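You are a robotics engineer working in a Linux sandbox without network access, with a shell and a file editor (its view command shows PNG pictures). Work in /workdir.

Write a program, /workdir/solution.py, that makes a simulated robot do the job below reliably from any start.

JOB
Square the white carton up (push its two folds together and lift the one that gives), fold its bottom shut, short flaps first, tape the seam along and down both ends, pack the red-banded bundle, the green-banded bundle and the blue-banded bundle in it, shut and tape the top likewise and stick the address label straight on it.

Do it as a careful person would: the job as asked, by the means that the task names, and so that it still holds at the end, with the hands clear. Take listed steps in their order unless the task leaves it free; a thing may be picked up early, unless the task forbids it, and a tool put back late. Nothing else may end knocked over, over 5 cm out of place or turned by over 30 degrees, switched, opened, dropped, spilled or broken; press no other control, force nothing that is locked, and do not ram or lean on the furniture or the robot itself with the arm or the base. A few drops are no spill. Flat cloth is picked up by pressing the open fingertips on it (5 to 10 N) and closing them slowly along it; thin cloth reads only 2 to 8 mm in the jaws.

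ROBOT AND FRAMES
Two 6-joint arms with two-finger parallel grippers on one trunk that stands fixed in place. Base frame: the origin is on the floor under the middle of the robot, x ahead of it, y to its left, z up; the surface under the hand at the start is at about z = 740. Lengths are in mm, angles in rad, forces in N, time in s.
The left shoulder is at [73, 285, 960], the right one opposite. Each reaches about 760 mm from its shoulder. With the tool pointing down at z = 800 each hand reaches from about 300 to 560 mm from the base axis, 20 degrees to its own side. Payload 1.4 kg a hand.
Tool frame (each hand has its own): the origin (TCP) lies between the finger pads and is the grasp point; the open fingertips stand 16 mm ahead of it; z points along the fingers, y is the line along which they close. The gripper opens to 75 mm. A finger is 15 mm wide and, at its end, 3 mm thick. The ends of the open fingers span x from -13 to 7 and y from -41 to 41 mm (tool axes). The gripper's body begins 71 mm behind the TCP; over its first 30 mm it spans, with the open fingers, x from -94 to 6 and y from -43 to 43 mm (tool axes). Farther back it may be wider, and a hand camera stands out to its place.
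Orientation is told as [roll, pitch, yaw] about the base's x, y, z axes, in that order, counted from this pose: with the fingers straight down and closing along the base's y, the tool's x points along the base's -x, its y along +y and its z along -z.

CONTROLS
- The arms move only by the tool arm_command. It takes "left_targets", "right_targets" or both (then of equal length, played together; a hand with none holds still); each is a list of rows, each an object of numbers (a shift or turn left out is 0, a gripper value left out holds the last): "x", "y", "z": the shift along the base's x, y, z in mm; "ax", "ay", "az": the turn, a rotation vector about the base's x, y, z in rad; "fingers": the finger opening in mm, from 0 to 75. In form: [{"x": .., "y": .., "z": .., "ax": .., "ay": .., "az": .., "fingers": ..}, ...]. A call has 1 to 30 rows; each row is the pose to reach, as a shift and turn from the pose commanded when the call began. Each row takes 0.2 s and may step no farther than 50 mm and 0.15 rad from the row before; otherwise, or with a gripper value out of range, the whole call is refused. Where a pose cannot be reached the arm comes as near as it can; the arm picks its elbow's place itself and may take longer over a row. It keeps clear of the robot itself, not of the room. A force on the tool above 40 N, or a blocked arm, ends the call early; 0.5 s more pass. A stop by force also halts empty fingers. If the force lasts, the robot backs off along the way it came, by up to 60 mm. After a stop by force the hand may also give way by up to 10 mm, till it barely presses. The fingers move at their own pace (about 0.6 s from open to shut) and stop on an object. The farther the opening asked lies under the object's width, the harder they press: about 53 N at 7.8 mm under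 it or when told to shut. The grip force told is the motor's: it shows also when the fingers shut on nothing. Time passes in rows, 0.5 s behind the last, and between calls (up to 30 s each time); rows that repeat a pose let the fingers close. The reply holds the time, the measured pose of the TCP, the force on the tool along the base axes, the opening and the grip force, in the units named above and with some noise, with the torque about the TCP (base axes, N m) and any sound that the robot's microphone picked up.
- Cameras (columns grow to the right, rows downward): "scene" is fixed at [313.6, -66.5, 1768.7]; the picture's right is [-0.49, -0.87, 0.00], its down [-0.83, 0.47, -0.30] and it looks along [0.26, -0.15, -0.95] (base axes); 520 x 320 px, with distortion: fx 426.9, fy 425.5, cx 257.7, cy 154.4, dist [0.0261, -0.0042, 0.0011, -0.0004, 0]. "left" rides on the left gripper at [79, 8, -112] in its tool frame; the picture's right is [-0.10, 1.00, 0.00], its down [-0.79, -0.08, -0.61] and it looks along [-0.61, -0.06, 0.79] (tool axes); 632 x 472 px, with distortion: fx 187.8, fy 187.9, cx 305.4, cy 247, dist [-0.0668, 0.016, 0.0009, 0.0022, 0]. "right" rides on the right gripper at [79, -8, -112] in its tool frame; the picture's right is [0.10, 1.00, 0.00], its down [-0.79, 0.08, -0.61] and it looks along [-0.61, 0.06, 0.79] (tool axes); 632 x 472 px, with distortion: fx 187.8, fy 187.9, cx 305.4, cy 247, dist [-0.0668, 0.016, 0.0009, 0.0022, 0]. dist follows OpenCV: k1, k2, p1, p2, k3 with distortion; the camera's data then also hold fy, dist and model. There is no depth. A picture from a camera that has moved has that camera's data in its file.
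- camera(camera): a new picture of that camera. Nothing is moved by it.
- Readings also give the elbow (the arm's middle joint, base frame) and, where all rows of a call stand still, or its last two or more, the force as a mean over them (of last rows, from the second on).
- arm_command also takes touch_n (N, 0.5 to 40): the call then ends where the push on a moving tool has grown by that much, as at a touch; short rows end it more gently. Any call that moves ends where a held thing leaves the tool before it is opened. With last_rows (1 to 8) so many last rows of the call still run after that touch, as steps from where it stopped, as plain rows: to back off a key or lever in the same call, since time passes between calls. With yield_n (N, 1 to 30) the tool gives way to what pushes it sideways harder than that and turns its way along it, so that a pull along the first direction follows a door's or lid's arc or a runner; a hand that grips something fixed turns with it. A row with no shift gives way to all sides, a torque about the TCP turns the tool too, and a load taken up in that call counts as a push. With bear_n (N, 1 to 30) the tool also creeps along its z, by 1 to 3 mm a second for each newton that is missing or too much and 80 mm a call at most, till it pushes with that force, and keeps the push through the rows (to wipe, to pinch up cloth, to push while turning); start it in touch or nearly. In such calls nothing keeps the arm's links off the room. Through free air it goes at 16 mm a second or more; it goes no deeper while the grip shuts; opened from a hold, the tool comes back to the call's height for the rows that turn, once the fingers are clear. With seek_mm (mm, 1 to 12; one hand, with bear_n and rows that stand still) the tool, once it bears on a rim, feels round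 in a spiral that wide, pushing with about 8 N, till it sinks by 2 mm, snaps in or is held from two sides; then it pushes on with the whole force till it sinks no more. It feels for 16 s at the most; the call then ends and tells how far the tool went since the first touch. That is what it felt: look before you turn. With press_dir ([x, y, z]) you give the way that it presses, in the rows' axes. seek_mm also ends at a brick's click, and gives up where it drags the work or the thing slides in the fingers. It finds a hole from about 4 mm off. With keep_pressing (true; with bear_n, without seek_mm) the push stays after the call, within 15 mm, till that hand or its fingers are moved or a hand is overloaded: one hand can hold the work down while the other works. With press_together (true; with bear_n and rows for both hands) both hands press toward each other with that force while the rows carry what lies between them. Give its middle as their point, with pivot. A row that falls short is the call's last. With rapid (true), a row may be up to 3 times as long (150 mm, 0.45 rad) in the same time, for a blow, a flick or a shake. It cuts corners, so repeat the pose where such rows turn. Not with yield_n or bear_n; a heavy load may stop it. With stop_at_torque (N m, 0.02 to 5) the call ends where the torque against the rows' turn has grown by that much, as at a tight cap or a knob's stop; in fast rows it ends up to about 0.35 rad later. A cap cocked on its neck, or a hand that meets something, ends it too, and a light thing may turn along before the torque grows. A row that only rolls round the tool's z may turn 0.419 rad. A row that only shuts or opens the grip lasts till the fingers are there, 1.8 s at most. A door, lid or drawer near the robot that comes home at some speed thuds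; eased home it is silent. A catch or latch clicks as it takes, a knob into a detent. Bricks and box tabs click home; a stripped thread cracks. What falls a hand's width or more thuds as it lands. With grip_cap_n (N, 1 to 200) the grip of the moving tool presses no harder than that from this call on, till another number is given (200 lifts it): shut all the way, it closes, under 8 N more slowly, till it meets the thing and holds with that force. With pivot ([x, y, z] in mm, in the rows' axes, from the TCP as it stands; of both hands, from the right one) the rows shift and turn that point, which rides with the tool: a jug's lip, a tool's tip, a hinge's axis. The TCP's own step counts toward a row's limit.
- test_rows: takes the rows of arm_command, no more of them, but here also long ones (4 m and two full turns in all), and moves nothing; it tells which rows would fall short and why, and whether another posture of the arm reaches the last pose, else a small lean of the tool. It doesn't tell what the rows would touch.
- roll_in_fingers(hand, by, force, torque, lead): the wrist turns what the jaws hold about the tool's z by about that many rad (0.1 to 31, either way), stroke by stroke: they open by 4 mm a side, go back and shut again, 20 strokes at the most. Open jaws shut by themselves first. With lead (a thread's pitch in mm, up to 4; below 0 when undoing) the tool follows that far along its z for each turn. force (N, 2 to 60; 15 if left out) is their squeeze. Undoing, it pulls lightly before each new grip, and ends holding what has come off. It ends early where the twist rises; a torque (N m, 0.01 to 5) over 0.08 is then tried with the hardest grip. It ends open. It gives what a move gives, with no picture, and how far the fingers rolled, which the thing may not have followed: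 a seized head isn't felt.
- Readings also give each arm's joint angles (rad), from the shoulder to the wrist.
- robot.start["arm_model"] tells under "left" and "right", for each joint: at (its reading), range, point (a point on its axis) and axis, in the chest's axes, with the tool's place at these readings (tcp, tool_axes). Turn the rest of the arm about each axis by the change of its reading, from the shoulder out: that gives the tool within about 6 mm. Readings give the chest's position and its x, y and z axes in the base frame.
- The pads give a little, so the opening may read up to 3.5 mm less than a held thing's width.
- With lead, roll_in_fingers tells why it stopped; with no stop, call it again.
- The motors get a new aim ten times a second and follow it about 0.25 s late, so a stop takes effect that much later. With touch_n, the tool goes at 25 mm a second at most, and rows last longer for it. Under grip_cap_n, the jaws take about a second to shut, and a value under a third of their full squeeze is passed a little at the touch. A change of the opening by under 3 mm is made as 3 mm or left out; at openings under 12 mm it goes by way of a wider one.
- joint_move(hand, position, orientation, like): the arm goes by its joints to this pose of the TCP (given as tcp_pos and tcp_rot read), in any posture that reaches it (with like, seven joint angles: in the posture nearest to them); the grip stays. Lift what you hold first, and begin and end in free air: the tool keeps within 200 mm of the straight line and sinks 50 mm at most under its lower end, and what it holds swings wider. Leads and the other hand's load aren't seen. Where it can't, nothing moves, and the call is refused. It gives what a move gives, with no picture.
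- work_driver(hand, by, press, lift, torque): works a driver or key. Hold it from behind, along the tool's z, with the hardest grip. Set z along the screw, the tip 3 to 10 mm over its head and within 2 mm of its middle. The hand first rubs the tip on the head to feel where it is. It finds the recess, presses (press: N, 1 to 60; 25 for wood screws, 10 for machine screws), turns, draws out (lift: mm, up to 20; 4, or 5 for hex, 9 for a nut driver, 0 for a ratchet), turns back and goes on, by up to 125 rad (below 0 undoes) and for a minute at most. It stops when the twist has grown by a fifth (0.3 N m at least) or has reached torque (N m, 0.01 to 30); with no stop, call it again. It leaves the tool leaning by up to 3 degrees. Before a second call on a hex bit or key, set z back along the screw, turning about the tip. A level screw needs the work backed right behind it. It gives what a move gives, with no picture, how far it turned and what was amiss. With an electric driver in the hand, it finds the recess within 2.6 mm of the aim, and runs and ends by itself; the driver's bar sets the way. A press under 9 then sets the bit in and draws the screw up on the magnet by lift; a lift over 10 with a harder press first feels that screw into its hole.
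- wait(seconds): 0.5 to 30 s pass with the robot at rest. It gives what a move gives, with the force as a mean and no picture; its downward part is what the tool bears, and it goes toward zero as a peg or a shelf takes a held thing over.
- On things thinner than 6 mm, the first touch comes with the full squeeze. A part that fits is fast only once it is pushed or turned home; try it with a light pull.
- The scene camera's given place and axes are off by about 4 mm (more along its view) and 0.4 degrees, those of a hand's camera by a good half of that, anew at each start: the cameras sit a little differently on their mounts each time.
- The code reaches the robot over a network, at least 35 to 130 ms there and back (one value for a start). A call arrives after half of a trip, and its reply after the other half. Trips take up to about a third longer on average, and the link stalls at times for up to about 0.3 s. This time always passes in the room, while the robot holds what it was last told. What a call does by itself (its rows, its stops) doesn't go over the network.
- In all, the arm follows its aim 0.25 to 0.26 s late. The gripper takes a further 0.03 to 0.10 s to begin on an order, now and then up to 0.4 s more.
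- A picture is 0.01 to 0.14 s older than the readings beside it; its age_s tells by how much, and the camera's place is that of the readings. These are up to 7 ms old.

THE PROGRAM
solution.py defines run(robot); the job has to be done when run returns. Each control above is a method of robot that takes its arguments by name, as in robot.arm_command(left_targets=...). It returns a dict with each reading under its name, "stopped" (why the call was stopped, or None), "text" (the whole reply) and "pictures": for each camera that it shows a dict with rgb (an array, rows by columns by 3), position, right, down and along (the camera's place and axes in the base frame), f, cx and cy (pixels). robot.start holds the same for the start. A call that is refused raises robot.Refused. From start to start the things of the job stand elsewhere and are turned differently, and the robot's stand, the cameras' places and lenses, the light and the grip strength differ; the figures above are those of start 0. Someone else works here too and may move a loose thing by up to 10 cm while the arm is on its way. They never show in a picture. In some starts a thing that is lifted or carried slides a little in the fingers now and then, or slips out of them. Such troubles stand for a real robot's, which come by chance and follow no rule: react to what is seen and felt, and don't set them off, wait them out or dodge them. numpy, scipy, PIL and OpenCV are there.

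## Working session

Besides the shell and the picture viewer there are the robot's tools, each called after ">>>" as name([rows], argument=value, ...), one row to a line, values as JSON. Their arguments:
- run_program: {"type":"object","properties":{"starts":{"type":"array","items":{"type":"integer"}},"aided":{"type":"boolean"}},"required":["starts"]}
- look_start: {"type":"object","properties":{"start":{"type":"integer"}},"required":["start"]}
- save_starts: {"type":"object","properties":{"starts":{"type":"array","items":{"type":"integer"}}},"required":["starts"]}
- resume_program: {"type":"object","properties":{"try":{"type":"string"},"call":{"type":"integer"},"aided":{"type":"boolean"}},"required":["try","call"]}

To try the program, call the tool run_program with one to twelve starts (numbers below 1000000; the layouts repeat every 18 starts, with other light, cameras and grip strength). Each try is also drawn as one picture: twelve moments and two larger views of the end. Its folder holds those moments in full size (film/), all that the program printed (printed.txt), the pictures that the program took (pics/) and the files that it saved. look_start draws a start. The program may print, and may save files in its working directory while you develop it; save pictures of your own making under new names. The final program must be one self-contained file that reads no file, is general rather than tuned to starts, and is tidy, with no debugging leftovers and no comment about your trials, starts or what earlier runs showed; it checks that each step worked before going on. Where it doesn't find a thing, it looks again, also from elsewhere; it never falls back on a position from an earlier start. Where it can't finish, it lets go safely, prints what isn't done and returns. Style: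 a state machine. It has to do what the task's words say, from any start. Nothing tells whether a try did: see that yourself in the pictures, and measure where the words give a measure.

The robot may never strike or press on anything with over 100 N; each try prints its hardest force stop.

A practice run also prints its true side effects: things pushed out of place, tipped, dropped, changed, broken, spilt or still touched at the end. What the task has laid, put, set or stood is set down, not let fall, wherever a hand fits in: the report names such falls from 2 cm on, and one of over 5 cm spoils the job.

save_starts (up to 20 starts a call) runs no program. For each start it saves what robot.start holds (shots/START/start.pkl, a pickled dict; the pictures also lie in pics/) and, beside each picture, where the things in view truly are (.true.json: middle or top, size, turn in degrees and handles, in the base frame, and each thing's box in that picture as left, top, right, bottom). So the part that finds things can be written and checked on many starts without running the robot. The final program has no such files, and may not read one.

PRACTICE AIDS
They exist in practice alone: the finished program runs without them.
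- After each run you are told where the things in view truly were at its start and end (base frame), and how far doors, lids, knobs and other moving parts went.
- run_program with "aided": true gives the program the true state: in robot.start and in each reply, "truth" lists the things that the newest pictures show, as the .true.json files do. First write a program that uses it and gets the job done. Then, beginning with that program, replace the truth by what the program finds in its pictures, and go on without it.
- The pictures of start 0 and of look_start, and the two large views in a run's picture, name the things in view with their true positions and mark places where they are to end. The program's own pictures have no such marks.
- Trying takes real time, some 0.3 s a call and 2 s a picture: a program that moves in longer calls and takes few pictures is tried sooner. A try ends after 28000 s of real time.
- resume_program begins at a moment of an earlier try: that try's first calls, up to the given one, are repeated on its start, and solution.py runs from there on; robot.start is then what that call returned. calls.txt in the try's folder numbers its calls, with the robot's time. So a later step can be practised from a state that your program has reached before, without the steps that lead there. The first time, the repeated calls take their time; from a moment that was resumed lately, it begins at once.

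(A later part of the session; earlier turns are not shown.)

```bash
cd /workdir && cat src/d_carton.py src/e_things.py src/f_job.py src/g_survey.py
```

```text
# ---------------------------------------------------------------- the carton

HALF = np.array([110.0, 75.0, 50.5])    # inner half sizes; x along the seam, z toward the top flaps
BOARD, FLAP = 3.0, 77.0
SIDES = {'left': -X, 'right': X, 'front': -Y, 'back': Y}
SHORT, LONG = ('left', 'right'), ('front', 'back')
TOP, BOTTOM = 1, -1
ON_FLAPS, ON_BOTTOM = TABLE + HALF[2] + FLAP, TABLE + HALF[2] + BOARD    # the height of its middle as it stands


def half_width(side):
    return HALF[1] if side in SHORT else HALF[0]


def cut_edges(width):
    """The three cut edges of both faces of a flap, and the far side of the brown strip on its free edge."""
    rows = []
    for z, face in ((BOARD, Z), (0, -Z)):
        rows += edge((-width, FLAP, z), (width, FLAP, z), Y, face, spacing=7)
        rows += edge((-width, FLAP, z), (width, FLAP, z), -face, Y, face, spacing=10)
        for s in (1, -1):
            rows += edge((s * width, 0, z), (s * width, FLAP, z), s * X, face, spacing=7)
    return Outline(whiteness, rows)


CUT_EDGES = {side: cut_edges(half_width(side) - 2.4) for side in SIDES}
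CREASES = {(side, s): Outline(whiteness, edge((-half_width(side), s, BOARD), (half_width(side), s, BOARD), s * Y,
                                              spacing=7)) for side in SIDES for s in (1, -1)}
CORNERS = {(side, s): Outline(whiteness, edge((s * (half_width(side) + 1), -48, BOARD),
                                              (s * (half_width(side) + 1), 48, BOARD), s * X, spacing=7))
           for side in SIDES for s in (1, -1)}


class Carton:
    """The opened carton: its pose, how far it is out of square, and how far each flap is folded in."""

    def __init__(self, pose, skew=0.0, angles=None):
        self.pose, self.skew = pose, skew
        self.angles = {(side, end): 0.0 for side in SIDES for end in (TOP, BOTTOM)} | (angles or {})

    @property
    def taped(self):
        return self.angles['front', BOTTOM] > 1

    @property
    def closing(self):
        """Whether a long flap at the top has been folded over the short ones."""
        return max(self.angles[side, TOP] for side in LONG) > 20 * DEG

    @property
    def lid(self):
        """The frame in the middle of the opening at its top, under the long flaps when they are shut."""
        return self.pose @ Pose(HALF[2] * Z)

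    def at(self, pose):
        return Carton(pose, self.skew, self.angles)

    def folded(self, angles):
        return Carton(self.pose, self.skew, self.angles | angles)

    def righted(self):
        """The standing carton with its sides and ends renamed, so that its top is up and its left is to the left."""
        carton = self
        for axis, wrong in ((X, self.pose.R[2, 2] < 0), (Z, self.pose.R[1, 0] > 0)):
            if wrong:
                R = about(axis, math.pi)
                names = {side: max(SIDES, key=lambda other: SIDES[other] @ R @ SIDES[side]) for side in SIDES}
                angles = {(names[side], end * round(R[2, 2])): angle for (side, end), angle in carton.angles.items()}
                carton = Carton(carton.pose @ Pose(R=R), carton.skew * R[2, 2], angles)
        return carton

    def wall(self, side, end=TOP):
        """The frame in the middle of a wall's inner face: y toward one end, z outward."""
        n, leaning = SIDES[side], about(Z, self.skew) @ SIDES[side]
        middle, out = (n * HALF[0], leaning) if side in SHORT else (leaning * HALF[1], n)
        return self.pose @ Pose(middle, axes(out, y=end * Z))

    def flap(self, side, end, angle=None):
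        """The frame in the middle of a flap's crease: y toward its free edge, z out of its outer face."""
        angle = self.angles[side, end] if angle is None else angle
        return self.wall(side, end) @ Pose([0, 46.5 if side in SHORT else 50.5, 0], about(X, -angle))

    def blocks(self):
        parts = {}
        for side in SIDES:
            width = half_width(side)
            parts[f'carton {side} wall'] = block(self.wall(side), (-width, -50.5, 0), (width, 50.5, BOARD))
            for end in (TOP, BOTTOM):
                parts[f'carton {side} flap {end}'] = block(self.flap(side, end), (3 - width, 0, 0),
                                                           (width - 3, FLAP, BOARD))
        return parts

    def balls(self):
        spots = [part.pose.at(grid(span(part.half[0] - 4, 40), span(part.half[1] - 4, 40), [0]))
                 for part in self.blocks().values()]
        return np.insert(np.vstack(spots), 3, 5, 1)

    def outline(self, without=()):
        """The edges at which the white board may stand out from what lies behind it."""
        walls, parts = {side: self.wall(side) for side in SIDES}, []
        for side, wall in walls.items():
            for s in (1, -1):
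                neighbour = max(walls.values(), key=lambda other: s * other.R[:, 2] @ wall.R[:, 0])
                parts.append(CORNERS[side, s].at(wall).beside(neighbour.R[:, 2]))
            for end in (end for end in (TOP, BOTTOM) if (side, end) not in without):
                flap, cut = self.flap(side, end), CUT_EDGES[side]
                shut = sum(self.angles[other, end] > 85 * DEG for other in LONG)
                if shut and (side in SHORT or end == BOTTOM):
                    cut = cut[:0]
                elif shut == 2:
                    cut = cut[cut.points[:, 1] < FLAP - 1]
                parts += [cut.at(flap), CREASES[side, -1].at(flap).beside(wall.R[:, 2]),
                          CREASES[side, 1].at(self.flap(side, end, 0)).beside(flap.R[:, 2])]
        return Outline(whiteness, np.vstack([part.rows for part in parts]))


def flap_angle(shot, carton, side, angles):
    """The one of some angles at which the edges of a top flap show best; the nearer to its last, the better."""
    walls, edges = [part for name, part in carton.blocks().items() if f'{side} flap {TOP}' not in name], CUT_EDGES[side]
    flaps = carton.flap(side, TOP, angles)
    inner, outer = (shot.colour_at(whiteness, flaps.at(edges.points + gap * edges.out), walls) for gap in (-2.5, 2.5))
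    shown = edges.faces(flaps.inverse().at(shot.camera().p))
    scores = np.nansum(np.clip(inner - outer, -0.4, 0.7) * shown, -1)
    return angles[(scores - 3 * np.abs(angles - carton.angles[side, TOP])).argmax()]


def fit_carton(shots, carton, loose, rise=0.01, blocks=()):
    def model(x):
        angles = {(side, TOP): carton.angles[side, TOP] + change * DEG for side, change in zip(SIDES, x[5:])}
        return Carton(slid(carton.pose, x[:3]) + x[3] * Z, carton.skew + x[4] * DEG, carton.angles | angles)

    spread = [8, 8, 3, rise, 0.01 if carton.taped else 1.5]
    spread += [4 if side in loose else 0.7 if carton.angles[side, TOP] < 85 * DEG else 0.01 for side in SIDES]
    x, doubt, part = fit(shots, lambda x: model(x).outline(), spread, (*carton.blocks().values(), *blocks), (5, 3, 2, 2))
    return model(x), part * (doubt[:3].max() < 1.5 + rise / 3)


def locate_carton(shot, carton, reach, loose, rise=0.01, blocks=()):
    """Seeks the carton near where it was; loose gives the range of angles of those top flaps that have moved.

    Gives the carton and how much of it was found, 0 if too little.
    """
    found = []
    for skew in carton.skew + span(0 if max(carton.angles.values()) > 0.5 or reach < 35 else 12, 4) * DEG:
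        firm = Carton(Pose(), skew, carton.angles).outline([(side, TOP) for side in loose])
        points, eye = carton.pose.at(firm.points), shot.camera().p
        firm = firm[~np.any([part.hides(eye, points) for part in (*carton.blocks().values(), *blocks)], 0)]
        pose = search([shot], firm, carton.pose, reach, reach / 4, min(reach / 3, 10), 12 / reach ** 2)
        guess = Carton(pose, skew, carton.angles)
        found.append(fit_carton([shot], guess, loose, rise, blocks))
        for side, ends in loose.items():
            guess = guess.folded({(side, TOP): flap_angle(shot, guess, side, np.arange(*ends, 1.5) * DEG)})
            if abs(guess.angles[side, TOP] - carton.angles[side, TOP]) > 3 * DEG:
                found.append(fit_carton([shot], guess, loose, rise, blocks))
    return max(found, key=lambda one: one[1])


# ---------------------------------------------------------------- the other things

def flat_outline():
    """The upper faces of the flat carton's flaps; x runs from its left fold to the right, y to its top."""
    def corner(x, y):
        return x, y, 6.3 + 5.2 * min(x + 185, 150) / 150

    rows = []
    for side in (1, -1):
        for x0, x1, end in ((-183, -38, 123.5), (-32.4, 183, 127.2)):
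            rows += edge(corner(x0, side * end), corner(x1, side * end), side * Y)
            rows += edge(corner(x0, side * 51), corner(x0, side * end), -X)
            rows += edge(corner(x1, side * 51), corner(x1, side * end), X)
    return Outline(whiteness, rows)


FLAT = flat_outline()


def band_rows(x=18.5, y=28.0, z=32.5):
    """The band round a bundle, which lies along x."""
    rows = []
    for s in (1, -1):
        rows += edge((s * x, -y, z), (s * x, y, z), s * X, spacing=4)
        for height, out, face, across in ((z, s * Y, Z, s * Y), (z, Z, s * Y, Z), (0, -Z, s * Y, 0 * Z)):
            rows += edge((-x, s * y, height), (x, s * y, height), out, face, across, 4)
        for end in (1, -1):
            rows += edge((end * x, s * y, 0), (end * x, s * y, z), end * X, s * Y, spacing=4)
    return rows


BANDS = {'red': Outline(redness, band_rows()), 'green': Outline(greenness, band_rows()),
         'blue': Outline(blueness, band_rows())}


def gun_outline():
    """The red hub and handle of the tape gun, which lies on its side; x runs from the handle to the hub."""
    ways = about(Z, np.arange(36) * 10 * DEG)
    rows = [(37 * R[:, 0] + 26 * Z, R[:, 1], R[:, 0], Z, 0 * Z) for R in ways]
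    rows += edge((-192, -35, 14), (-192, -13, 14), -X, Z, -X)
    for y, out in ((-35, -Y), (-13, Y)):
        rows += edge((-192, y, 14), (-64, y, 14), out, Z, out, 6)
        rows += edge((-192, y, -14), (-64, y, -14), -Z, out, spacing=6)
    return Outline(redness, rows)


GUN, GUN_HEIGHT = gun_outline(), TABLE + 29
LABEL, LABEL_HEIGHT = Outline(whiteness, rectangle((-38, -57), (38, 57), 0)), TABLE + 75    # -y is its free end
LEAN = Pose(2 * Z, about(X, 59.2 * DEG))    # the leaflet's sheet, from the middle of its lower edge
LEAFLET = Outline(whiteness, edge((-210, 0, 0), (210, 0, 0), -Y, spacing=10)
                  + edge((-210, 0, 0), (-210, 190, 0), -X, spacing=10)
                  + edge((210, 0, 0), (210, 190, 0), X, spacing=10)).at(LEAN)
TABLE_SIDE = Outline(warmth, edge((0, -250, 0), (0, 350, 0), -X, spacing=10))
BUNDLE = np.array([98.0, 55.0, 34.0])


def locate_bundle(shots, colour, pose, reach, rise=0.01):
    """A bundle's pose near a first one, or None."""
    band = BANDS[colour]
    found, part = locate(shots, band, pose, reach, 90, 9, rise=rise)
    inner, outer = (middle([shot.colour_at(band.colour, found.at(grid((-x, x), span(22, 11), [32.5]))) for shot in shots])
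                    for x in (14, 34))
    return slid(found, (0, 0, 180 * (found.R[:, 0] @ pose.R[:, 0] < 0))) if part > 0.35 and inner > outer + 0.12 else None


def bundle_block(pose):
    return block(pose, BUNDLE * [-0.5, -0.5, 0], BUNDLE * [0.5, 0.5, 1])


def gun_blocks(pose):
    return {'gun body': block(pose, (-60, -75, -29), (125, 58, 29)),
            'gun handle': block(pose, (-195, -38, -29), (-60, -10, 15))}


# ---------------------------------------------------------------- the robot at its job

class Job(Body):
    """The robot, with what it knows of the things of its job."""

    def __init__(self, robot):
        super().__init__(robot)
        self.table = self.flat = self.carton = self.gun = self.gun_home = None
        self.label = self.label_hold = self.label_place = self.taken = None
        self.bundles, self.packed, self.seams = {}, [], 0

    def note_bundle(self, colour, pose):
        self.bundles[colour], self.things['bundle ' + colour] = pose, bundle_block(pose)

    def note_gun(self, pose):
        self.gun = pose
        self.things |= gun_blocks(pose)

    def note_label(self, pose):
        self.label = pose
        self.things |= {'label sheet': block(pose, (-38, -57, -2), (38, 57, 2)),
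                        'feeder head': block(pose, (-28, -25, -40), (28, 85, 0)),
                        'feeder foot': block(pose, (-60, -25, -75), (60, 85, -40))}

    def note_flat(self, pose):
        self.flat, self.things['carton'] = pose, block(pose, (-185, -127, 0), (185, 127, 12))

    def note_carton(self, carton):
        self.carton = carton
        self.things |= carton.blocks()

    def forget(self, name):
        self.things = {other: thing for other, thing in self.things.items() if not other.startswith(name)}

    def take(self, arm, name, grip, balls, weight):
        """Notes that a thing is no longer where it lay, but in a hand."""
        self.forget(name)
        self.taken = name
        arm.hold(grip, balls, weight)

    def table_room(self, points, ignore, overhang=10):
        """How far sets of points keep from the things on the table and, less strictly, from its edges."""
        least = np.minimum((self.table.local(points)[..., :2] + [0, overhang]).min(-1), SHELF.distance(points))
        for name, thing in self.things.items():
            if not name.startswith(ignore):
                least = np.minimum(least, thing.distance(points))
        return least.min(-1)

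    def rest(self, arm):
        """Draws an arm back over its own base."""
        pose = arm.tool([0.25 if arm is self.left else -0.55, -0.25, 1.45, 1.35, math.pi / 2, 0])
        if max(np.multiply(arm.aim.pose.gap(pose), (1, 100))) > 25:
            self.travel(arm, pose)

    def make_way(self, arm, postures):
        """Draws an arm back, clear of some postures that the other is about to take."""
        q = grid(np.arange(-0.9, 0.31, 0.15), (-0.25, -0.5), (1.45, 1.75), [1.35], [math.pi / 2], [0])
        room = np.minimum(self.clearance(arm, q, other_q=postures), 45)
        self.travel(arm, arm.tool(q[(room - 5 * norm(q - arm.q)).argmax()]))

    def shot(self, arm):
        picture = self.note(self.robot.camera(camera=arm.name))['pictures'][arm.name]
        arm.mount = mount_of(arm, picture)
        return Shot(self, arm, picture)

    def see_hold(self, arm, outline, hold, balls, doubt):
        """Sees how a thing lies in the hand."""
        arm.hold(hold, weight=arm.weight[0])
        seen = locate_held(self.shot(arm), outline, hold, doubt)
        arm.hold(seen, balls, arm.weight[0])
        self.trace('hold', seen.p, turn_of(seen.R @ hold.R.T) / DEG)
        return seen

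    def in_view(self, arm, poses, points):
        """The part of some points that a hand's camera would see, for an array of tool poses."""
        cameras = poses @ arm.mount
        eyes = cameras.p[:, None]
        rays, length = unit(points - eyes), norm(points - eyes)
        local = rays @ cameras.R
        seen = (np.abs(local[..., :2]) < [1.45, 1.15] * local[..., 2:]).all(-1)
        for one in self.arms:
            centres, radii = one.balls(one.reach(poses)[0] if one is arm else one.q)
            apart = norm(centres - eyes)[:, None]
            behind = rays @ np.swapaxes(centres - eyes, -1, -2) > np.sqrt(np.abs(apart ** 2 - (radii + 6) ** 2))
            seen &= ~(behind & (apart > radii + 26) & (apart < length[..., None] + radii)).any(-1)
        for thing in (SHELF, *self.things.values()):
            seen &= ~thing.hides(eyes, points)
        return seen.mean(-1)

    def viewpoints(self, arm, points, distances, slant=0.55, side=Z, count=6000):
        """Free tool poses that look at some points from a range of distances and from one side, up to a cosine.

        Gives them with their fitness and the part of the points in view.
        """
        turns = Rotation.from_quat(self.random.normal(size=(count, 4))).as_matrix()
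        sights = (turns @ unit([-0.15, 0, 1] + self.random.normal(0, (0.1, 0.25, 0), (count, 3)))[..., None])[..., 0]
        eyes = points.mean(0) - self.random.uniform(*distances, (count, 1)) * sights
        poses = Pose(eyes - turns @ arm.mount.p, turns)
        poses = poses[(-sights @ side > slant) & (arm.reach(poses)[1] > 0.1)]
        fitness = self.rate(arm, poses)
        if not (fitness > 0.6).any():
            raise Failed(f'the {arm.name} arm finds no place to look from')
        return poses[fitness > 0.6], fitness[fitness > 0.6], self.in_view(arm, poses[fitness > 0.6], points)

    def look_from(self, arm, points, distances=(200, 330), slant=0.6, afresh=False, side=Z):
        """Takes a picture of some points from a good place, near to where the arm is or (afresh) unlike it."""
        poses, fitness, part = self.viewpoints(arm, points, distances, slant, side)
        effort = np.abs(arm.reach(poses)[0] - arm.q).max(-1)
        self.travel(arm, poses[(part + 0.3 * fitness - (-0.1 if afresh else 0.12) * effort).argmax()])
        return self.shot(arm)

    def nearer_arm(self, point):
        return self.left if point[1] > 0 else self.right


# ---------------------------------------------------------------- getting to know the place

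def overview(job):
    """Pictures of the whole table from high above."""
    arm, shots = job.right, []
    for heading, roll in ((0.55, 1.2), (1.0, 0), (0.15, -1.6), (-0.4, -1.2), (-1.0, -1.7), (-1.0, 1.2)):
        job.travel(arm, arm.tool([heading, -0.1, 1.45, 1.5, math.pi / 2, roll]))
        shots.append(job.shot(arm))
    return shots


def find_flat(shots):
    """The flat carton's pose and the sightings of it, in pictures that are not yet calibrated."""
    guesses = [search([shot], FLAT, flat_pose(350, -250, 0), (240, 300), 90, 20) for shot in shots]
    guesses += [slid(guess, (0, 0, 180)) for guess in guesses]
    seen = [list(filter(None, (sighting(shot, FLAT.at(guess)) for shot in shots))) for guess in guesses]
    return max(zip(guesses, seen), key=lambda pair: sum(len(one[1]) for one in pair[1]))


def find_table(shots, things):
    """The frame in the table's front left corner, x along its front, given places of things that lie on it."""
    changes = grid(np.arange(-560, -30, 6), [0], span(24, 1.5))
    poses = flat_pose(*things.mean(0)[:2], 0) @ Pose(R=about(Z, (changes[:, 2] - 135) * DEG)) @ Pose(changes * X)
    poses = poses[poses.inverse().at(things)[..., 0].min(-1) > 15]
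    side = poses[support(shots, TABLE_SIDE, poses, 7).argmax()]
    x = fit(shots, lambda x: TABLE_SIDE.at(side.nudged([x[0], 0, 0, 0, 0, x[1]])), (8, 2))[0]
    side = side.nudged([x[0], 0, 0, 0, 0, x[1]])
    depths = side.local(things)[:, 1].min() + np.arange(-260, -18, 3.0)
    points = side.at(grid(depths, np.arange(20, 900, 10), [0])[:, [1, 0, 2]])
    total, count = 0, 0
    for shot in shots:
        white, warm = (shot.colour_at(colour, points).reshape(len(depths), -1, 8) for colour in (whiteness, warmth))
        step = sum(np.abs((values[4:] - values[:-4]).mean(-1)) for values in (np.log(white + 0.1), warm))
        usual = middle(white[warm > 0.3])
        wood = ((warm[4:] > 0.3) & (white[:-4] < 1.25 * usual + 0.6)).all(-1) & np.isfinite(step)
        total, count = total + np.where(wood, np.minimum(step, 0.2), 0).sum(-1), count + wood.sum(-1)
    return side @ Pose(depths[2 + (total / (count + 15)).argmax()] * Y)


def feeder_part(shots, label):
    """How much of the feeder's dark foot shows where it would, behind a label that lies so."""
    points = label.at(grid(span(50, 10), (50, 65, 78), [-50]))
    return sum(((shot.colour_at(warmth, points) < 0.1) & (shot.colour_at(whiteness, points) < 0.9)).sum()
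               for shot in shots)


def locate_label(shots, pose, reach):
    """The pose of the label on its feeder, or None."""
    pose, part = locate(shots, LABEL, pose, reach, 90, 9)
    return max((pose, slid(pose, (0, 0, 180))), key=lambda one: feeder_part(shots, one)) if part > 0.4 else None


def place_things(job, shots):
    """Finds the things on the table in pictures, and notes them as obstacles. Gives the names of those not found."""
    missing = []
    for colour in BANDS:
        pose = locate_bundle(shots, colour, flat_pose(500, -50, 0), (300, 400))
        job.note_bundle(colour, pose) if pose else missing.append(f'the {colour}-banded bundle')
    pose = locate_label(shots, flat_pose(640, -50, 0, LABEL_HEIGHT), (260, 360))
    job.note_label(pose) if pose else missing.append('the label')
    pose, part = locate(shots, GUN, flat_pose(200, -550, 0, GUN_HEIGHT), (260, 240), 180, 12)
    job.note_gun(pose) if part > 0.4 else missing.append('the tape gun')
    pose, part = locate(shots, LEAFLET, flat_pose(520, -380, -125 * DEG), (260, 340), 60, 18)
    if part > 0.4:
        job.things['leaflet'] = block(pose @ LEAN, (-215, 0, -30), (215, 312, 4))
    job.table = find_table(shots, np.array([pose.p for pose in (job.flat, *job.bundles.values())]))
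    job.things['wall'] = block(job.table, (-200, -2000, -800), (0, 2000, 2000))
    return missing


def varied_views(job, arm, count):
    """Tool poses that show the flat carton from postures as unlike as can be, in a short order."""
    poses, _, part = job.viewpoints(arm, job.flat.at(FLAT.points[::8]), (200, 430), 0.45, count=15000)
    q = arm.reach(poses)[0]
    q = q[(job.clearance(arm, q) > 45) & (part > min(0.6, 0.8 * part.max()))]
    chosen, order = [arm.q], [arm.q]
    while len(chosen) <= min(count, len(q)):
        chosen.append(q[np.min([norm((q - one) * [1.5, 1.5, 1.5, 1, 1, 0.6]) for one in chosen], 0).argmax()])
    chosen.pop(0)
    while chosen:
        order.append(chosen.pop(int(np.argmin([np.abs(one - order[-1]).max() for one in chosen]))))
    return [arm.true_pose(one) for one in order[1:]]


def study_arm(job, arm, sightings):
    """Learns an arm's errors by looking at the flat carton from many sides. Gives the pictures."""
    shots = []
    for pose in varied_views(job, arm, 10):
        job.travel(arm, pose, margin=30)
        shots.append(job.shot(arm))
        seen = sighting(shots[-1], FLAT.at(job.flat))
        if seen:
            sightings.append(seen)
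            job.flat = calibrate(sightings, FLAT, job.flat)[0]
    return shots


def survey(job):
    """Finds the things, and learns from the flat carton how far the arms are off their readings."""
    job.rest(job.left)
    job.shot(job.left)
    shots = overview(job)
    guess, sightings = find_flat(shots)
    if len(sightings) < 2:
        raise Failed('the flat carton is not in sight')
    job.flat = calibrate(sightings, FLAT, guess)[0]
    job.note_flat(job.flat)
    place_things(job, shots)
    for arm in (job.right, job.left):
        study_arm(job, arm, sightings)
        job.rest(arm)
    if len(sightings) < 12:
        raise Failed('the flat carton was not seen often enough')
    missing = place_things(job, overview(job))
    if missing:
        raise Failed('not found: ' + ', '.join(missing))
    return shelve
```

```bash
cd /workdir && cat src/h_bundles.py src/i_open.py
```

```text
# ---------------------------------------------------------------- handling the bundles

def both_ways(poses):
    return join(poses, Pose(R=about(Z, math.pi)) @ poses)


def pitched(degrees):
    return about(Y, np.asarray(degrees) * DEG) @ READ_UPRIGHT


def bundle_grips():
    """Grips of a bundle, a row for each place and pitch, with the holds that they turn into, and their costs.

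    The first of a row is square; the others are askew, and the bundle turns true as the fingers shut.
    """
    rows, slants = grid((0, -20, 20, -32, 32), span(70, 10)), grid((0, -10, 10, -20, 20), (0, -11, 11, -22, 22))
    middles, turns = Pose(rows[:, None, :1] * X + 17 * Z), pitched(rows[:, 1])[:, None]
    square = Pose((6 + np.abs(slants[:, :1]) / 2 + 0 * rows[:, None, :1]) * Z, turns.repeat(len(slants), 1))
    grips = middles @ Pose(R=about(Z, slants[:, 1] * DEG) @ about(X, slants[:, 0] * DEG)) @ square
    balls, shifts = hand_balls(74), span(8, 2)[:, None] * Y
    room = np.array([(bundle_block(Pose()).distance((grips + shift).at(balls[:, :3])) - balls[:, 3]).min(-1)
                     for shift in shifts])
    cost = (np.abs(rows) @ [1 / 200, 1 / 600] + np.maximum(np.abs(rows[:, 1]) - 45, 0) / 150)[:, None]
    cost = cost + np.abs(slants) @ [1 / 70, 1 / 90] + np.maximum(5 - room.max(0), 0) ** 2 / 25
    centred = shifts[(room - np.abs(shifts[:, 1:2, None]) / 100).argmax(0)]
    return both_ways(grips + centred), both_ways(middles @ square), np.tile(cost, (2, 1))


BUNDLE_BALLS = grid((-40, -13, 13, 40), (-18.5, 18.5), (9, 25), [9])
FOOT = grid((-49, -16, 16, 49), (-27.5, 0, 27.5), [17])
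GRIPS, HOLDS, GRIP_COSTS = bundle_grips()
PACK_GRIPS = {colour: both_ways(stack([Pose([x, 0, 30], pitched(pitch))]))      # they leave the hand room in the carton
              for colour, (x, pitch) in zip(BANDS, ((-35, -8), (32, 10), (-10, 4)))}
SHELF_PLACES = slid(Pose(SHELF_TOP * Z), grid((75, 100), (-105, -10, 85), (-15, 0, 15)))


def grip_scores(job, arm, colour, pose, grips):
    """Scores grips of a bundle at a pose, and the way down to them."""
    options = dict(opening=70, touching=True, ignore=('arm', 'bundle ' + colour))
    return np.minimum(*(job.rate(arm, pose @ grips + height * Z, **options) for height in (0, 45)))


def find_bundle(job, colour):
    """Looks for a bundle where it was last, and then all over the table."""
    pose = job.bundles[colour]
    arm = job.nearer_arm(pose.p)
    job.rest(job.other(arm))
    found = locate_bundle([job.look_from(arm, pose.at(FOOT + 20 * Z))], colour, pose, 130)
    if not found:
        job.rest(job.left)
        found = locate_bundle(overview(job), colour, flat_pose(450, -150, 0), (350, 500))
    if not found:
        raise Failed(f'the {colour}-banded bundle is lost')
    job.note_bundle(colour, found)


def pick_bundle(job, arm, colour, grip, hold):
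    """Takes a bundle up with a grip that leaves it in this hold."""
    planned = job.bundles[colour]
    job.rest(job.other(arm))
    job.travel(arm, planned @ grip + 50 * Z, 74)
    pose = locate_bundle([job.shot(arm)], colour, planned, 120, rise=5 if planned.p[2] < TABLE + 20 else 1)
    job.note_bundle(colour, pose) if pose else find_bundle(job, colour)
    if not pose or np.max(np.divide(planned.gap(pose), (30, 0.3))) > 1 or arm.reach(pose @ grip)[1] < -0.01:
        raise Failed(f'the {colour}-banded bundle is not where it was')
    job.move(arm, pose @ grip + 38 * Z)
    job.settle(arm, 1.5)
    job.move(arm, pose @ grip, speed=60)
    job.settle(arm, 2)
    if arm.true_pose().p[2] > arm.aim.pose.p[2] + 4 or not 46 < job.grip(arm, 0) < 67:
        job.grip(arm, 74)
        job.shift(arm, 50 * Z)
        raise Failed(f'the {colour}-banded bundle was not gripped')
    job.take(arm, 'bundle ' + colour, hold, BUNDLE_BALLS, 0.8)
    job.shift(arm, 45 * Z, speed=80)


def lay_bundle(job, arm, colour, hold, goal):
    """Lays a bundle down, and sees where it has come to lie."""
    job.travel(arm, goal @ hold + 30 * Z)
    job.settle(arm, 3)
    job.move(arm, goal @ hold, speed=40)
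    job.grip(arm, 72)
    job.note_bundle(colour, goal)
    job.shift(arm, 50 * Z)
    found = locate_bundle([job.shot(arm)], colour, goal, 30)
    job.note_bundle(colour, found) if found else find_bundle(job, colour)


def move_bundle(job, colour, goals, worth, good, least):
    """Carries a bundle to the goal of most worth that is good. Tells whether a grip above the least served."""
    goals, worth = goals[worth > 0], np.tile(worth[worth > 0], 2)
    goals, options = join(goals, goals @ Pose(R=about(Z, math.pi))), []
    for arm in job.arms:
        scores = grip_scores(job, arm, colour, job.bundles[colour], GRIPS)
        scores = np.where(scores > 0.15, np.minimum(scores, 0.8) - GRIP_COSTS, -9)
        usable = np.flatnonzero(scores.max(1) > least)
        ease = arm.reach(goals[:, None] @ HOLDS[usable, 0])[1] / 0.2
        total = np.where(ease > 0.25, worth[:, None] + 0.3 * np.minimum(ease, 1) + scores.max(1)[usable], -9)
        for k in np.flatnonzero(total.max(1, initial=-9) > -9):
            options += [(total[k, n], arm, goals[k], usable[n], scores[usable[n]].argmax())
                        for n in np.argsort(-total[k])[:4] if total[k, n] > -9]
    for _, arm, goal, number, slant in sorted(options, key=lambda option: -option[0])[:400]:
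        if grip_scores(job, arm, colour, goal, HOLDS[[number], slant])[0] > 0.3 and good(goal):
            pick_bundle(job, arm, colour, GRIPS[number, slant], HOLDS[number, slant])
            lay_bundle(job, arm, colour, HOLDS[number, slant], goal)
            return True
    return False


def to_shelf(job, colour, least):
    room = np.min([np.full(len(SHELF_PLACES.p), 60.0)]
                  + [bundle_block(pose).distance(SHELF_PLACES.at(FOOT)).min(-1)
                     for other, pose in job.bundles.items() if other != colour], 0)
    grips = PACK_GRIPS[colour]
    ease = np.minimum(*(job.right.reach(SHELF_PLACES[:, None] @ grips + height * Z)[1] for height in (0, 60)))
    worth = np.where(room > 22, np.minimum(ease.max(1) / 0.25, 1), -1)
    return move_bundle(job, colour, SHELF_PLACES, worth - norm(SHELF_PLACES.p - job.bundles[colour].p) / 1500,
                       lambda goal: grip_scores(job, job.right, colour, goal, grips).max() > 0.3, least)


def into_reach(job, colour, least):
    """Lays a bundle where it can be taken from above."""
    pose = job.bundles[colour]
    goals = slid(pose, grid(span(240, 30), span(240, 30), np.arange(0, 180, 30)))
    room = job.table_room(goals.at(FOOT), ('bundle ' + colour,))
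    goals, room = goals[room > 12], room[room > 12]
    upright = HOLDS[(HOLDS.R[:, 0, 2, 2] < -0.75) & (HOLDS.p[:, 0, 0] == 0), 0]
    ease = np.max([np.clip(arm.reach(goals[:, None] @ upright)[1] / 0.2, 0, 1).sum(1) for arm in job.arms], 0)
    worth = np.minimum(ease / 6, 1) + np.minimum(room, 40) / 100 - norm(goals.p - pose.p) / 1000 - 0.5
    return move_bundle(job, colour, goals, worth, lambda goal: max(
        grip_scores(job, arm, colour, goal, upright).max() for arm in job.arms) > 0.5, least)


def shelve(job):
    """Makes room on the table: the bundles wait on the robot's own shelf till the carton is ready."""
    for colour in BANDS:
        if 'bundle ' + colour not in job.things:
            find_bundle(job, colour)
    lying = [colour for colour, pose in job.bundles.items() if pose.p[2] < TABLE + 20]
    if not lying:
        return place_flat
    for least in (0.4, 0.1, -1):
        if any(move(job, colour, least) for move in (to_shelf, into_reach) for colour in lying):
            return shelve
    raise Failed('no bundle can be reached')


# ---------------------------------------------------------------- squaring the carton up

FINGER_EDGE = np.array([7.0, 0, 16])
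FLAT_RIM = np.vstack([grid(span(185, 37), (-127, 127), [6]), grid((-185, 185), span(127, 42), [6])])
FLAT_GRIPS = stack([placed(spot, about(Z, roll * DEG) @ R, TIP) for spot in grid((0, -50, 50), (0, -50, 50), [11])
                    for roll in (0, 90, 180, 270) for R in pitched([0, -20, 20])])
STOP_LEANS = (0, 0.1, 0.2, 0.3)


def fold_stop(lean, opened=0):
    """The shut left fingers against the left fold, in the flat carton's frame, with the walls opened by degrees."""
    return placed([-187.6, 0, 1.3 + 7 * lean], about(Y, -0.2 * opened * DEG) @ axes([0.466, lean, -1], y=-X), TIP)


def fold_lifter(opened=2):
    """The open right fingers under the right fold, which swings up on an arc."""
    spot = [35.1 + 150 * math.cos(opened * DEG), 0, 3.2 + 150 * math.sin(opened * DEG)]
    return placed(spot, axes([-0.675, 0, -1], x=-X), FINGER_EDGE)


def squeeze_scores(job, flats):
    """Scores an array of poses of the flat carton for being squared up there, for each lean of the left hand."""
    options = dict(touching=True, ignore=('arm', 'carton'))
    right = np.min([job.rate(job.right, flats @ fold_lifter(angle) + 12 * Z, -force * flats.R[:, :, 0], opening=64,
                             **options) for angle, force in ((2, 18), (50, 4), (95, 0), (143, 0))], 0)
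    left = [np.min([job.rate(job.left, flats @ fold_stop(lean, angle) + 12 * Z, opening=0, **options)
                    for angle in (0, 95)], 0) - lean for lean in STOP_LEANS]
    lying = job.table_room(flats.at(grid((-185, -75, 35), (-150, 150), [60])), ('carton', 'wall'), overhang=130)
    return np.minimum(left, np.minimum(right, lying / 20))


def find_flat_again(job, arm=None, reach=130):
    """Looks for the flat carton, from where a hand stands or else from above."""
    shot = job.shot(arm) if arm else job.look_from(job.right, job.flat.at(FLAT_RIM), (260, 400), 0.75)
    pose, part = locate([shot], FLAT, job.flat, reach, reach / 3, 10 if reach > 50 else 4)
    if part < 0.5 and not arm:
        pose, part = locate(overview(job), FLAT, job.flat, 200, 60, 14)
    if part < 0.4:
        raise Failed('the flat carton is not to be seen')
    job.note_flat(pose)
    return pose


def drag(job, arm, start, end, force):
    """Presses the fingertips on something that lies on the table, and draws it along."""
    job.move(arm, start, push=-3 * Z, speed=40)
    pull = 0.3 * force * unit(end.p - start.p + 1e-6)
    steps = [Step(start.toward(end, part), -force * Z + pull * (part > 0)) for part in np.linspace(0, 1, 5)]
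    job.follow({arm: steps}, 60)
    job.follow({arm: [Step(arm.true_pose()), Step(arm.true_pose() + 45 * Z)]}, 80)


def place_flat(job):
    """Draws the flat carton to where both hands can get at its folds."""
    arm = job.right
    job.rest(job.left)
    flat = find_flat_again(job)
    xs, ys, yaws = range(290, 501, 15), range(-380, -139, 15), range(-120, -74, 5)
    goals = slid(Pose(TABLE * Z), grid(xs, ys, yaws))
    score = np.minimum(squeeze_scores(job, goals).max(0), job.table_room(goals.at(FLAT_RIM), ('carton',), 110) / 25)
    score = uniform_filter(np.clip(score, -0.3, 1).reshape(len(xs), len(ys), -1), 3, mode='constant').ravel()
    if squeeze_scores(job, stack([flat])).max() > min(0.45, 0.7 * score.max()):
        return square_up
    for number in np.argsort(norm(goals.p - flat.p) / 1000 - score)[:60]:
        swing = wrap(yaw_of(goals[number]) - yaw_of(flat)) / DEG
        goal = slid(goals[number], (0, 0, 0.15 * swing + np.clip(swing, -3, 3)))
        swept = stack([flat.toward(goal, part) for part in np.linspace(0, 1, 7)])
        grips = job.rate(arm, swept[:, None] @ FLAT_GRIPS + 12 * Z, touching=True, ignore=('carton',)).min(0)
        if grips.max() > 0.2 and job.table_room(swept[1:].at(FLAT_RIM), ('carton',), 150).min() > -5:
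            grip = FLAT_GRIPS[(grips - norm(FLAT_GRIPS.p[:, :2]) / 150 + FLAT_GRIPS.R[:, 2, 2] * -2).argmax()]
            job.travel(arm, flat @ grip + 30 * Z, 75)
            drag(job, arm, flat @ grip, goal @ grip, 8)
            job.note_flat(goals[number])
            return place_flat
    raise Failed('there is no room to square the carton up')


def square_up(job):
    """Pushes the folds together, lifts the right one, and bends the walls on past square so that they stay."""
    left, right, flat = job.left, job.right, job.flat
    lean = STOP_LEANS[squeeze_scores(job, stack([flat])).argmax()]
    job.travel(right, flat @ (fold_lifter() + (12, 0, 25)), 64)
    job.travel(left, flat @ (fold_stop(lean) + (-8, 0, 20)), 0)
    for arm in job.arms:
        job.settle(arm, 2)
    frames = {arm: find_flat_again(job, arm, 20) for arm in job.arms}
    along = flat.R[:, 0]
    stop, lifter = frames[left] @ fold_stop(lean), frames[right] @ fold_lifter()
    job.follow({left: [Step(stop + (-4 * along - 3 * Z))], right: [Step(lifter + (4 * along - 3 * Z))]}, 40)
    for force, down, up in ((0, 3, 0), (3, 3, 0), (6, 3, 0), (12, 3, 0), (18, 3, 0), (18, 0, 4), (18, 0, 12), (18, 0, 24)):
        job.follow({left: [Step(stop, force * along - 3 * Z)],
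                    right: [Step(lifter + up * Z, -force * along - down * Z, point=FINGER_EDGE)]}, 30)
        job.trace(force, up)
        if abs(norm(left.true_pose().p - right.true_pose().p) - norm(stop.p - lifter.p)) > 20:
            raise Failed('a hand has slipped off its fold')
        if 0 < force < 18:
            stop, lifter = Pose(left.true_pose().p, stop.R), Pose(right.true_pose().p, lifter.R)
    frames = {left: stop @ fold_stop(lean).inverse(), right: lifter @ fold_lifter().inverse()}

    def lifting(angle, force, down):
        way = flat.R @ unit([220 + 150 * math.cos(angle * DEG), 0, 150 * math.sin(angle * DEG)])
        return {left: [Step(frames[left] @ fold_stop(lean, angle), force * way * [1, 1, 0] - 3 * Z)],
                right: [Step(frames[right] @ fold_lifter(angle), -force * way - down * Z, point=FINGER_EDGE)]}

    for stage in ((25, 10, 0), (35, 6, 0), (50, 4, 0), (70, 4, 0), (90, 3, 2), (95, 1, 5)):
        job.follow(lifting(*stage), 40)
        job.trace(*stage)
    job.move(left, left.true_pose() + -35 * along + 25 * Z)
    job.shift(left, -70 * along + 60 * Z)
    for angle, down in ((110, 3), (125, 2), (143, 2), (143, 2), (125, 1), (108, 1), (97, 0)):
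        job.follow({right: lifting(angle, 0, down)[right]}, 50)
        job.trace(angle, down)
    job.shift(right, 35 * Z + 20 * along, speed=50)
    del job.things['carton']
    job.note_carton(Carton(flat @ Pose([-66, 0, 77], about(X, -math.pi / 2)), 5 * DEG))
    return stand_up
```

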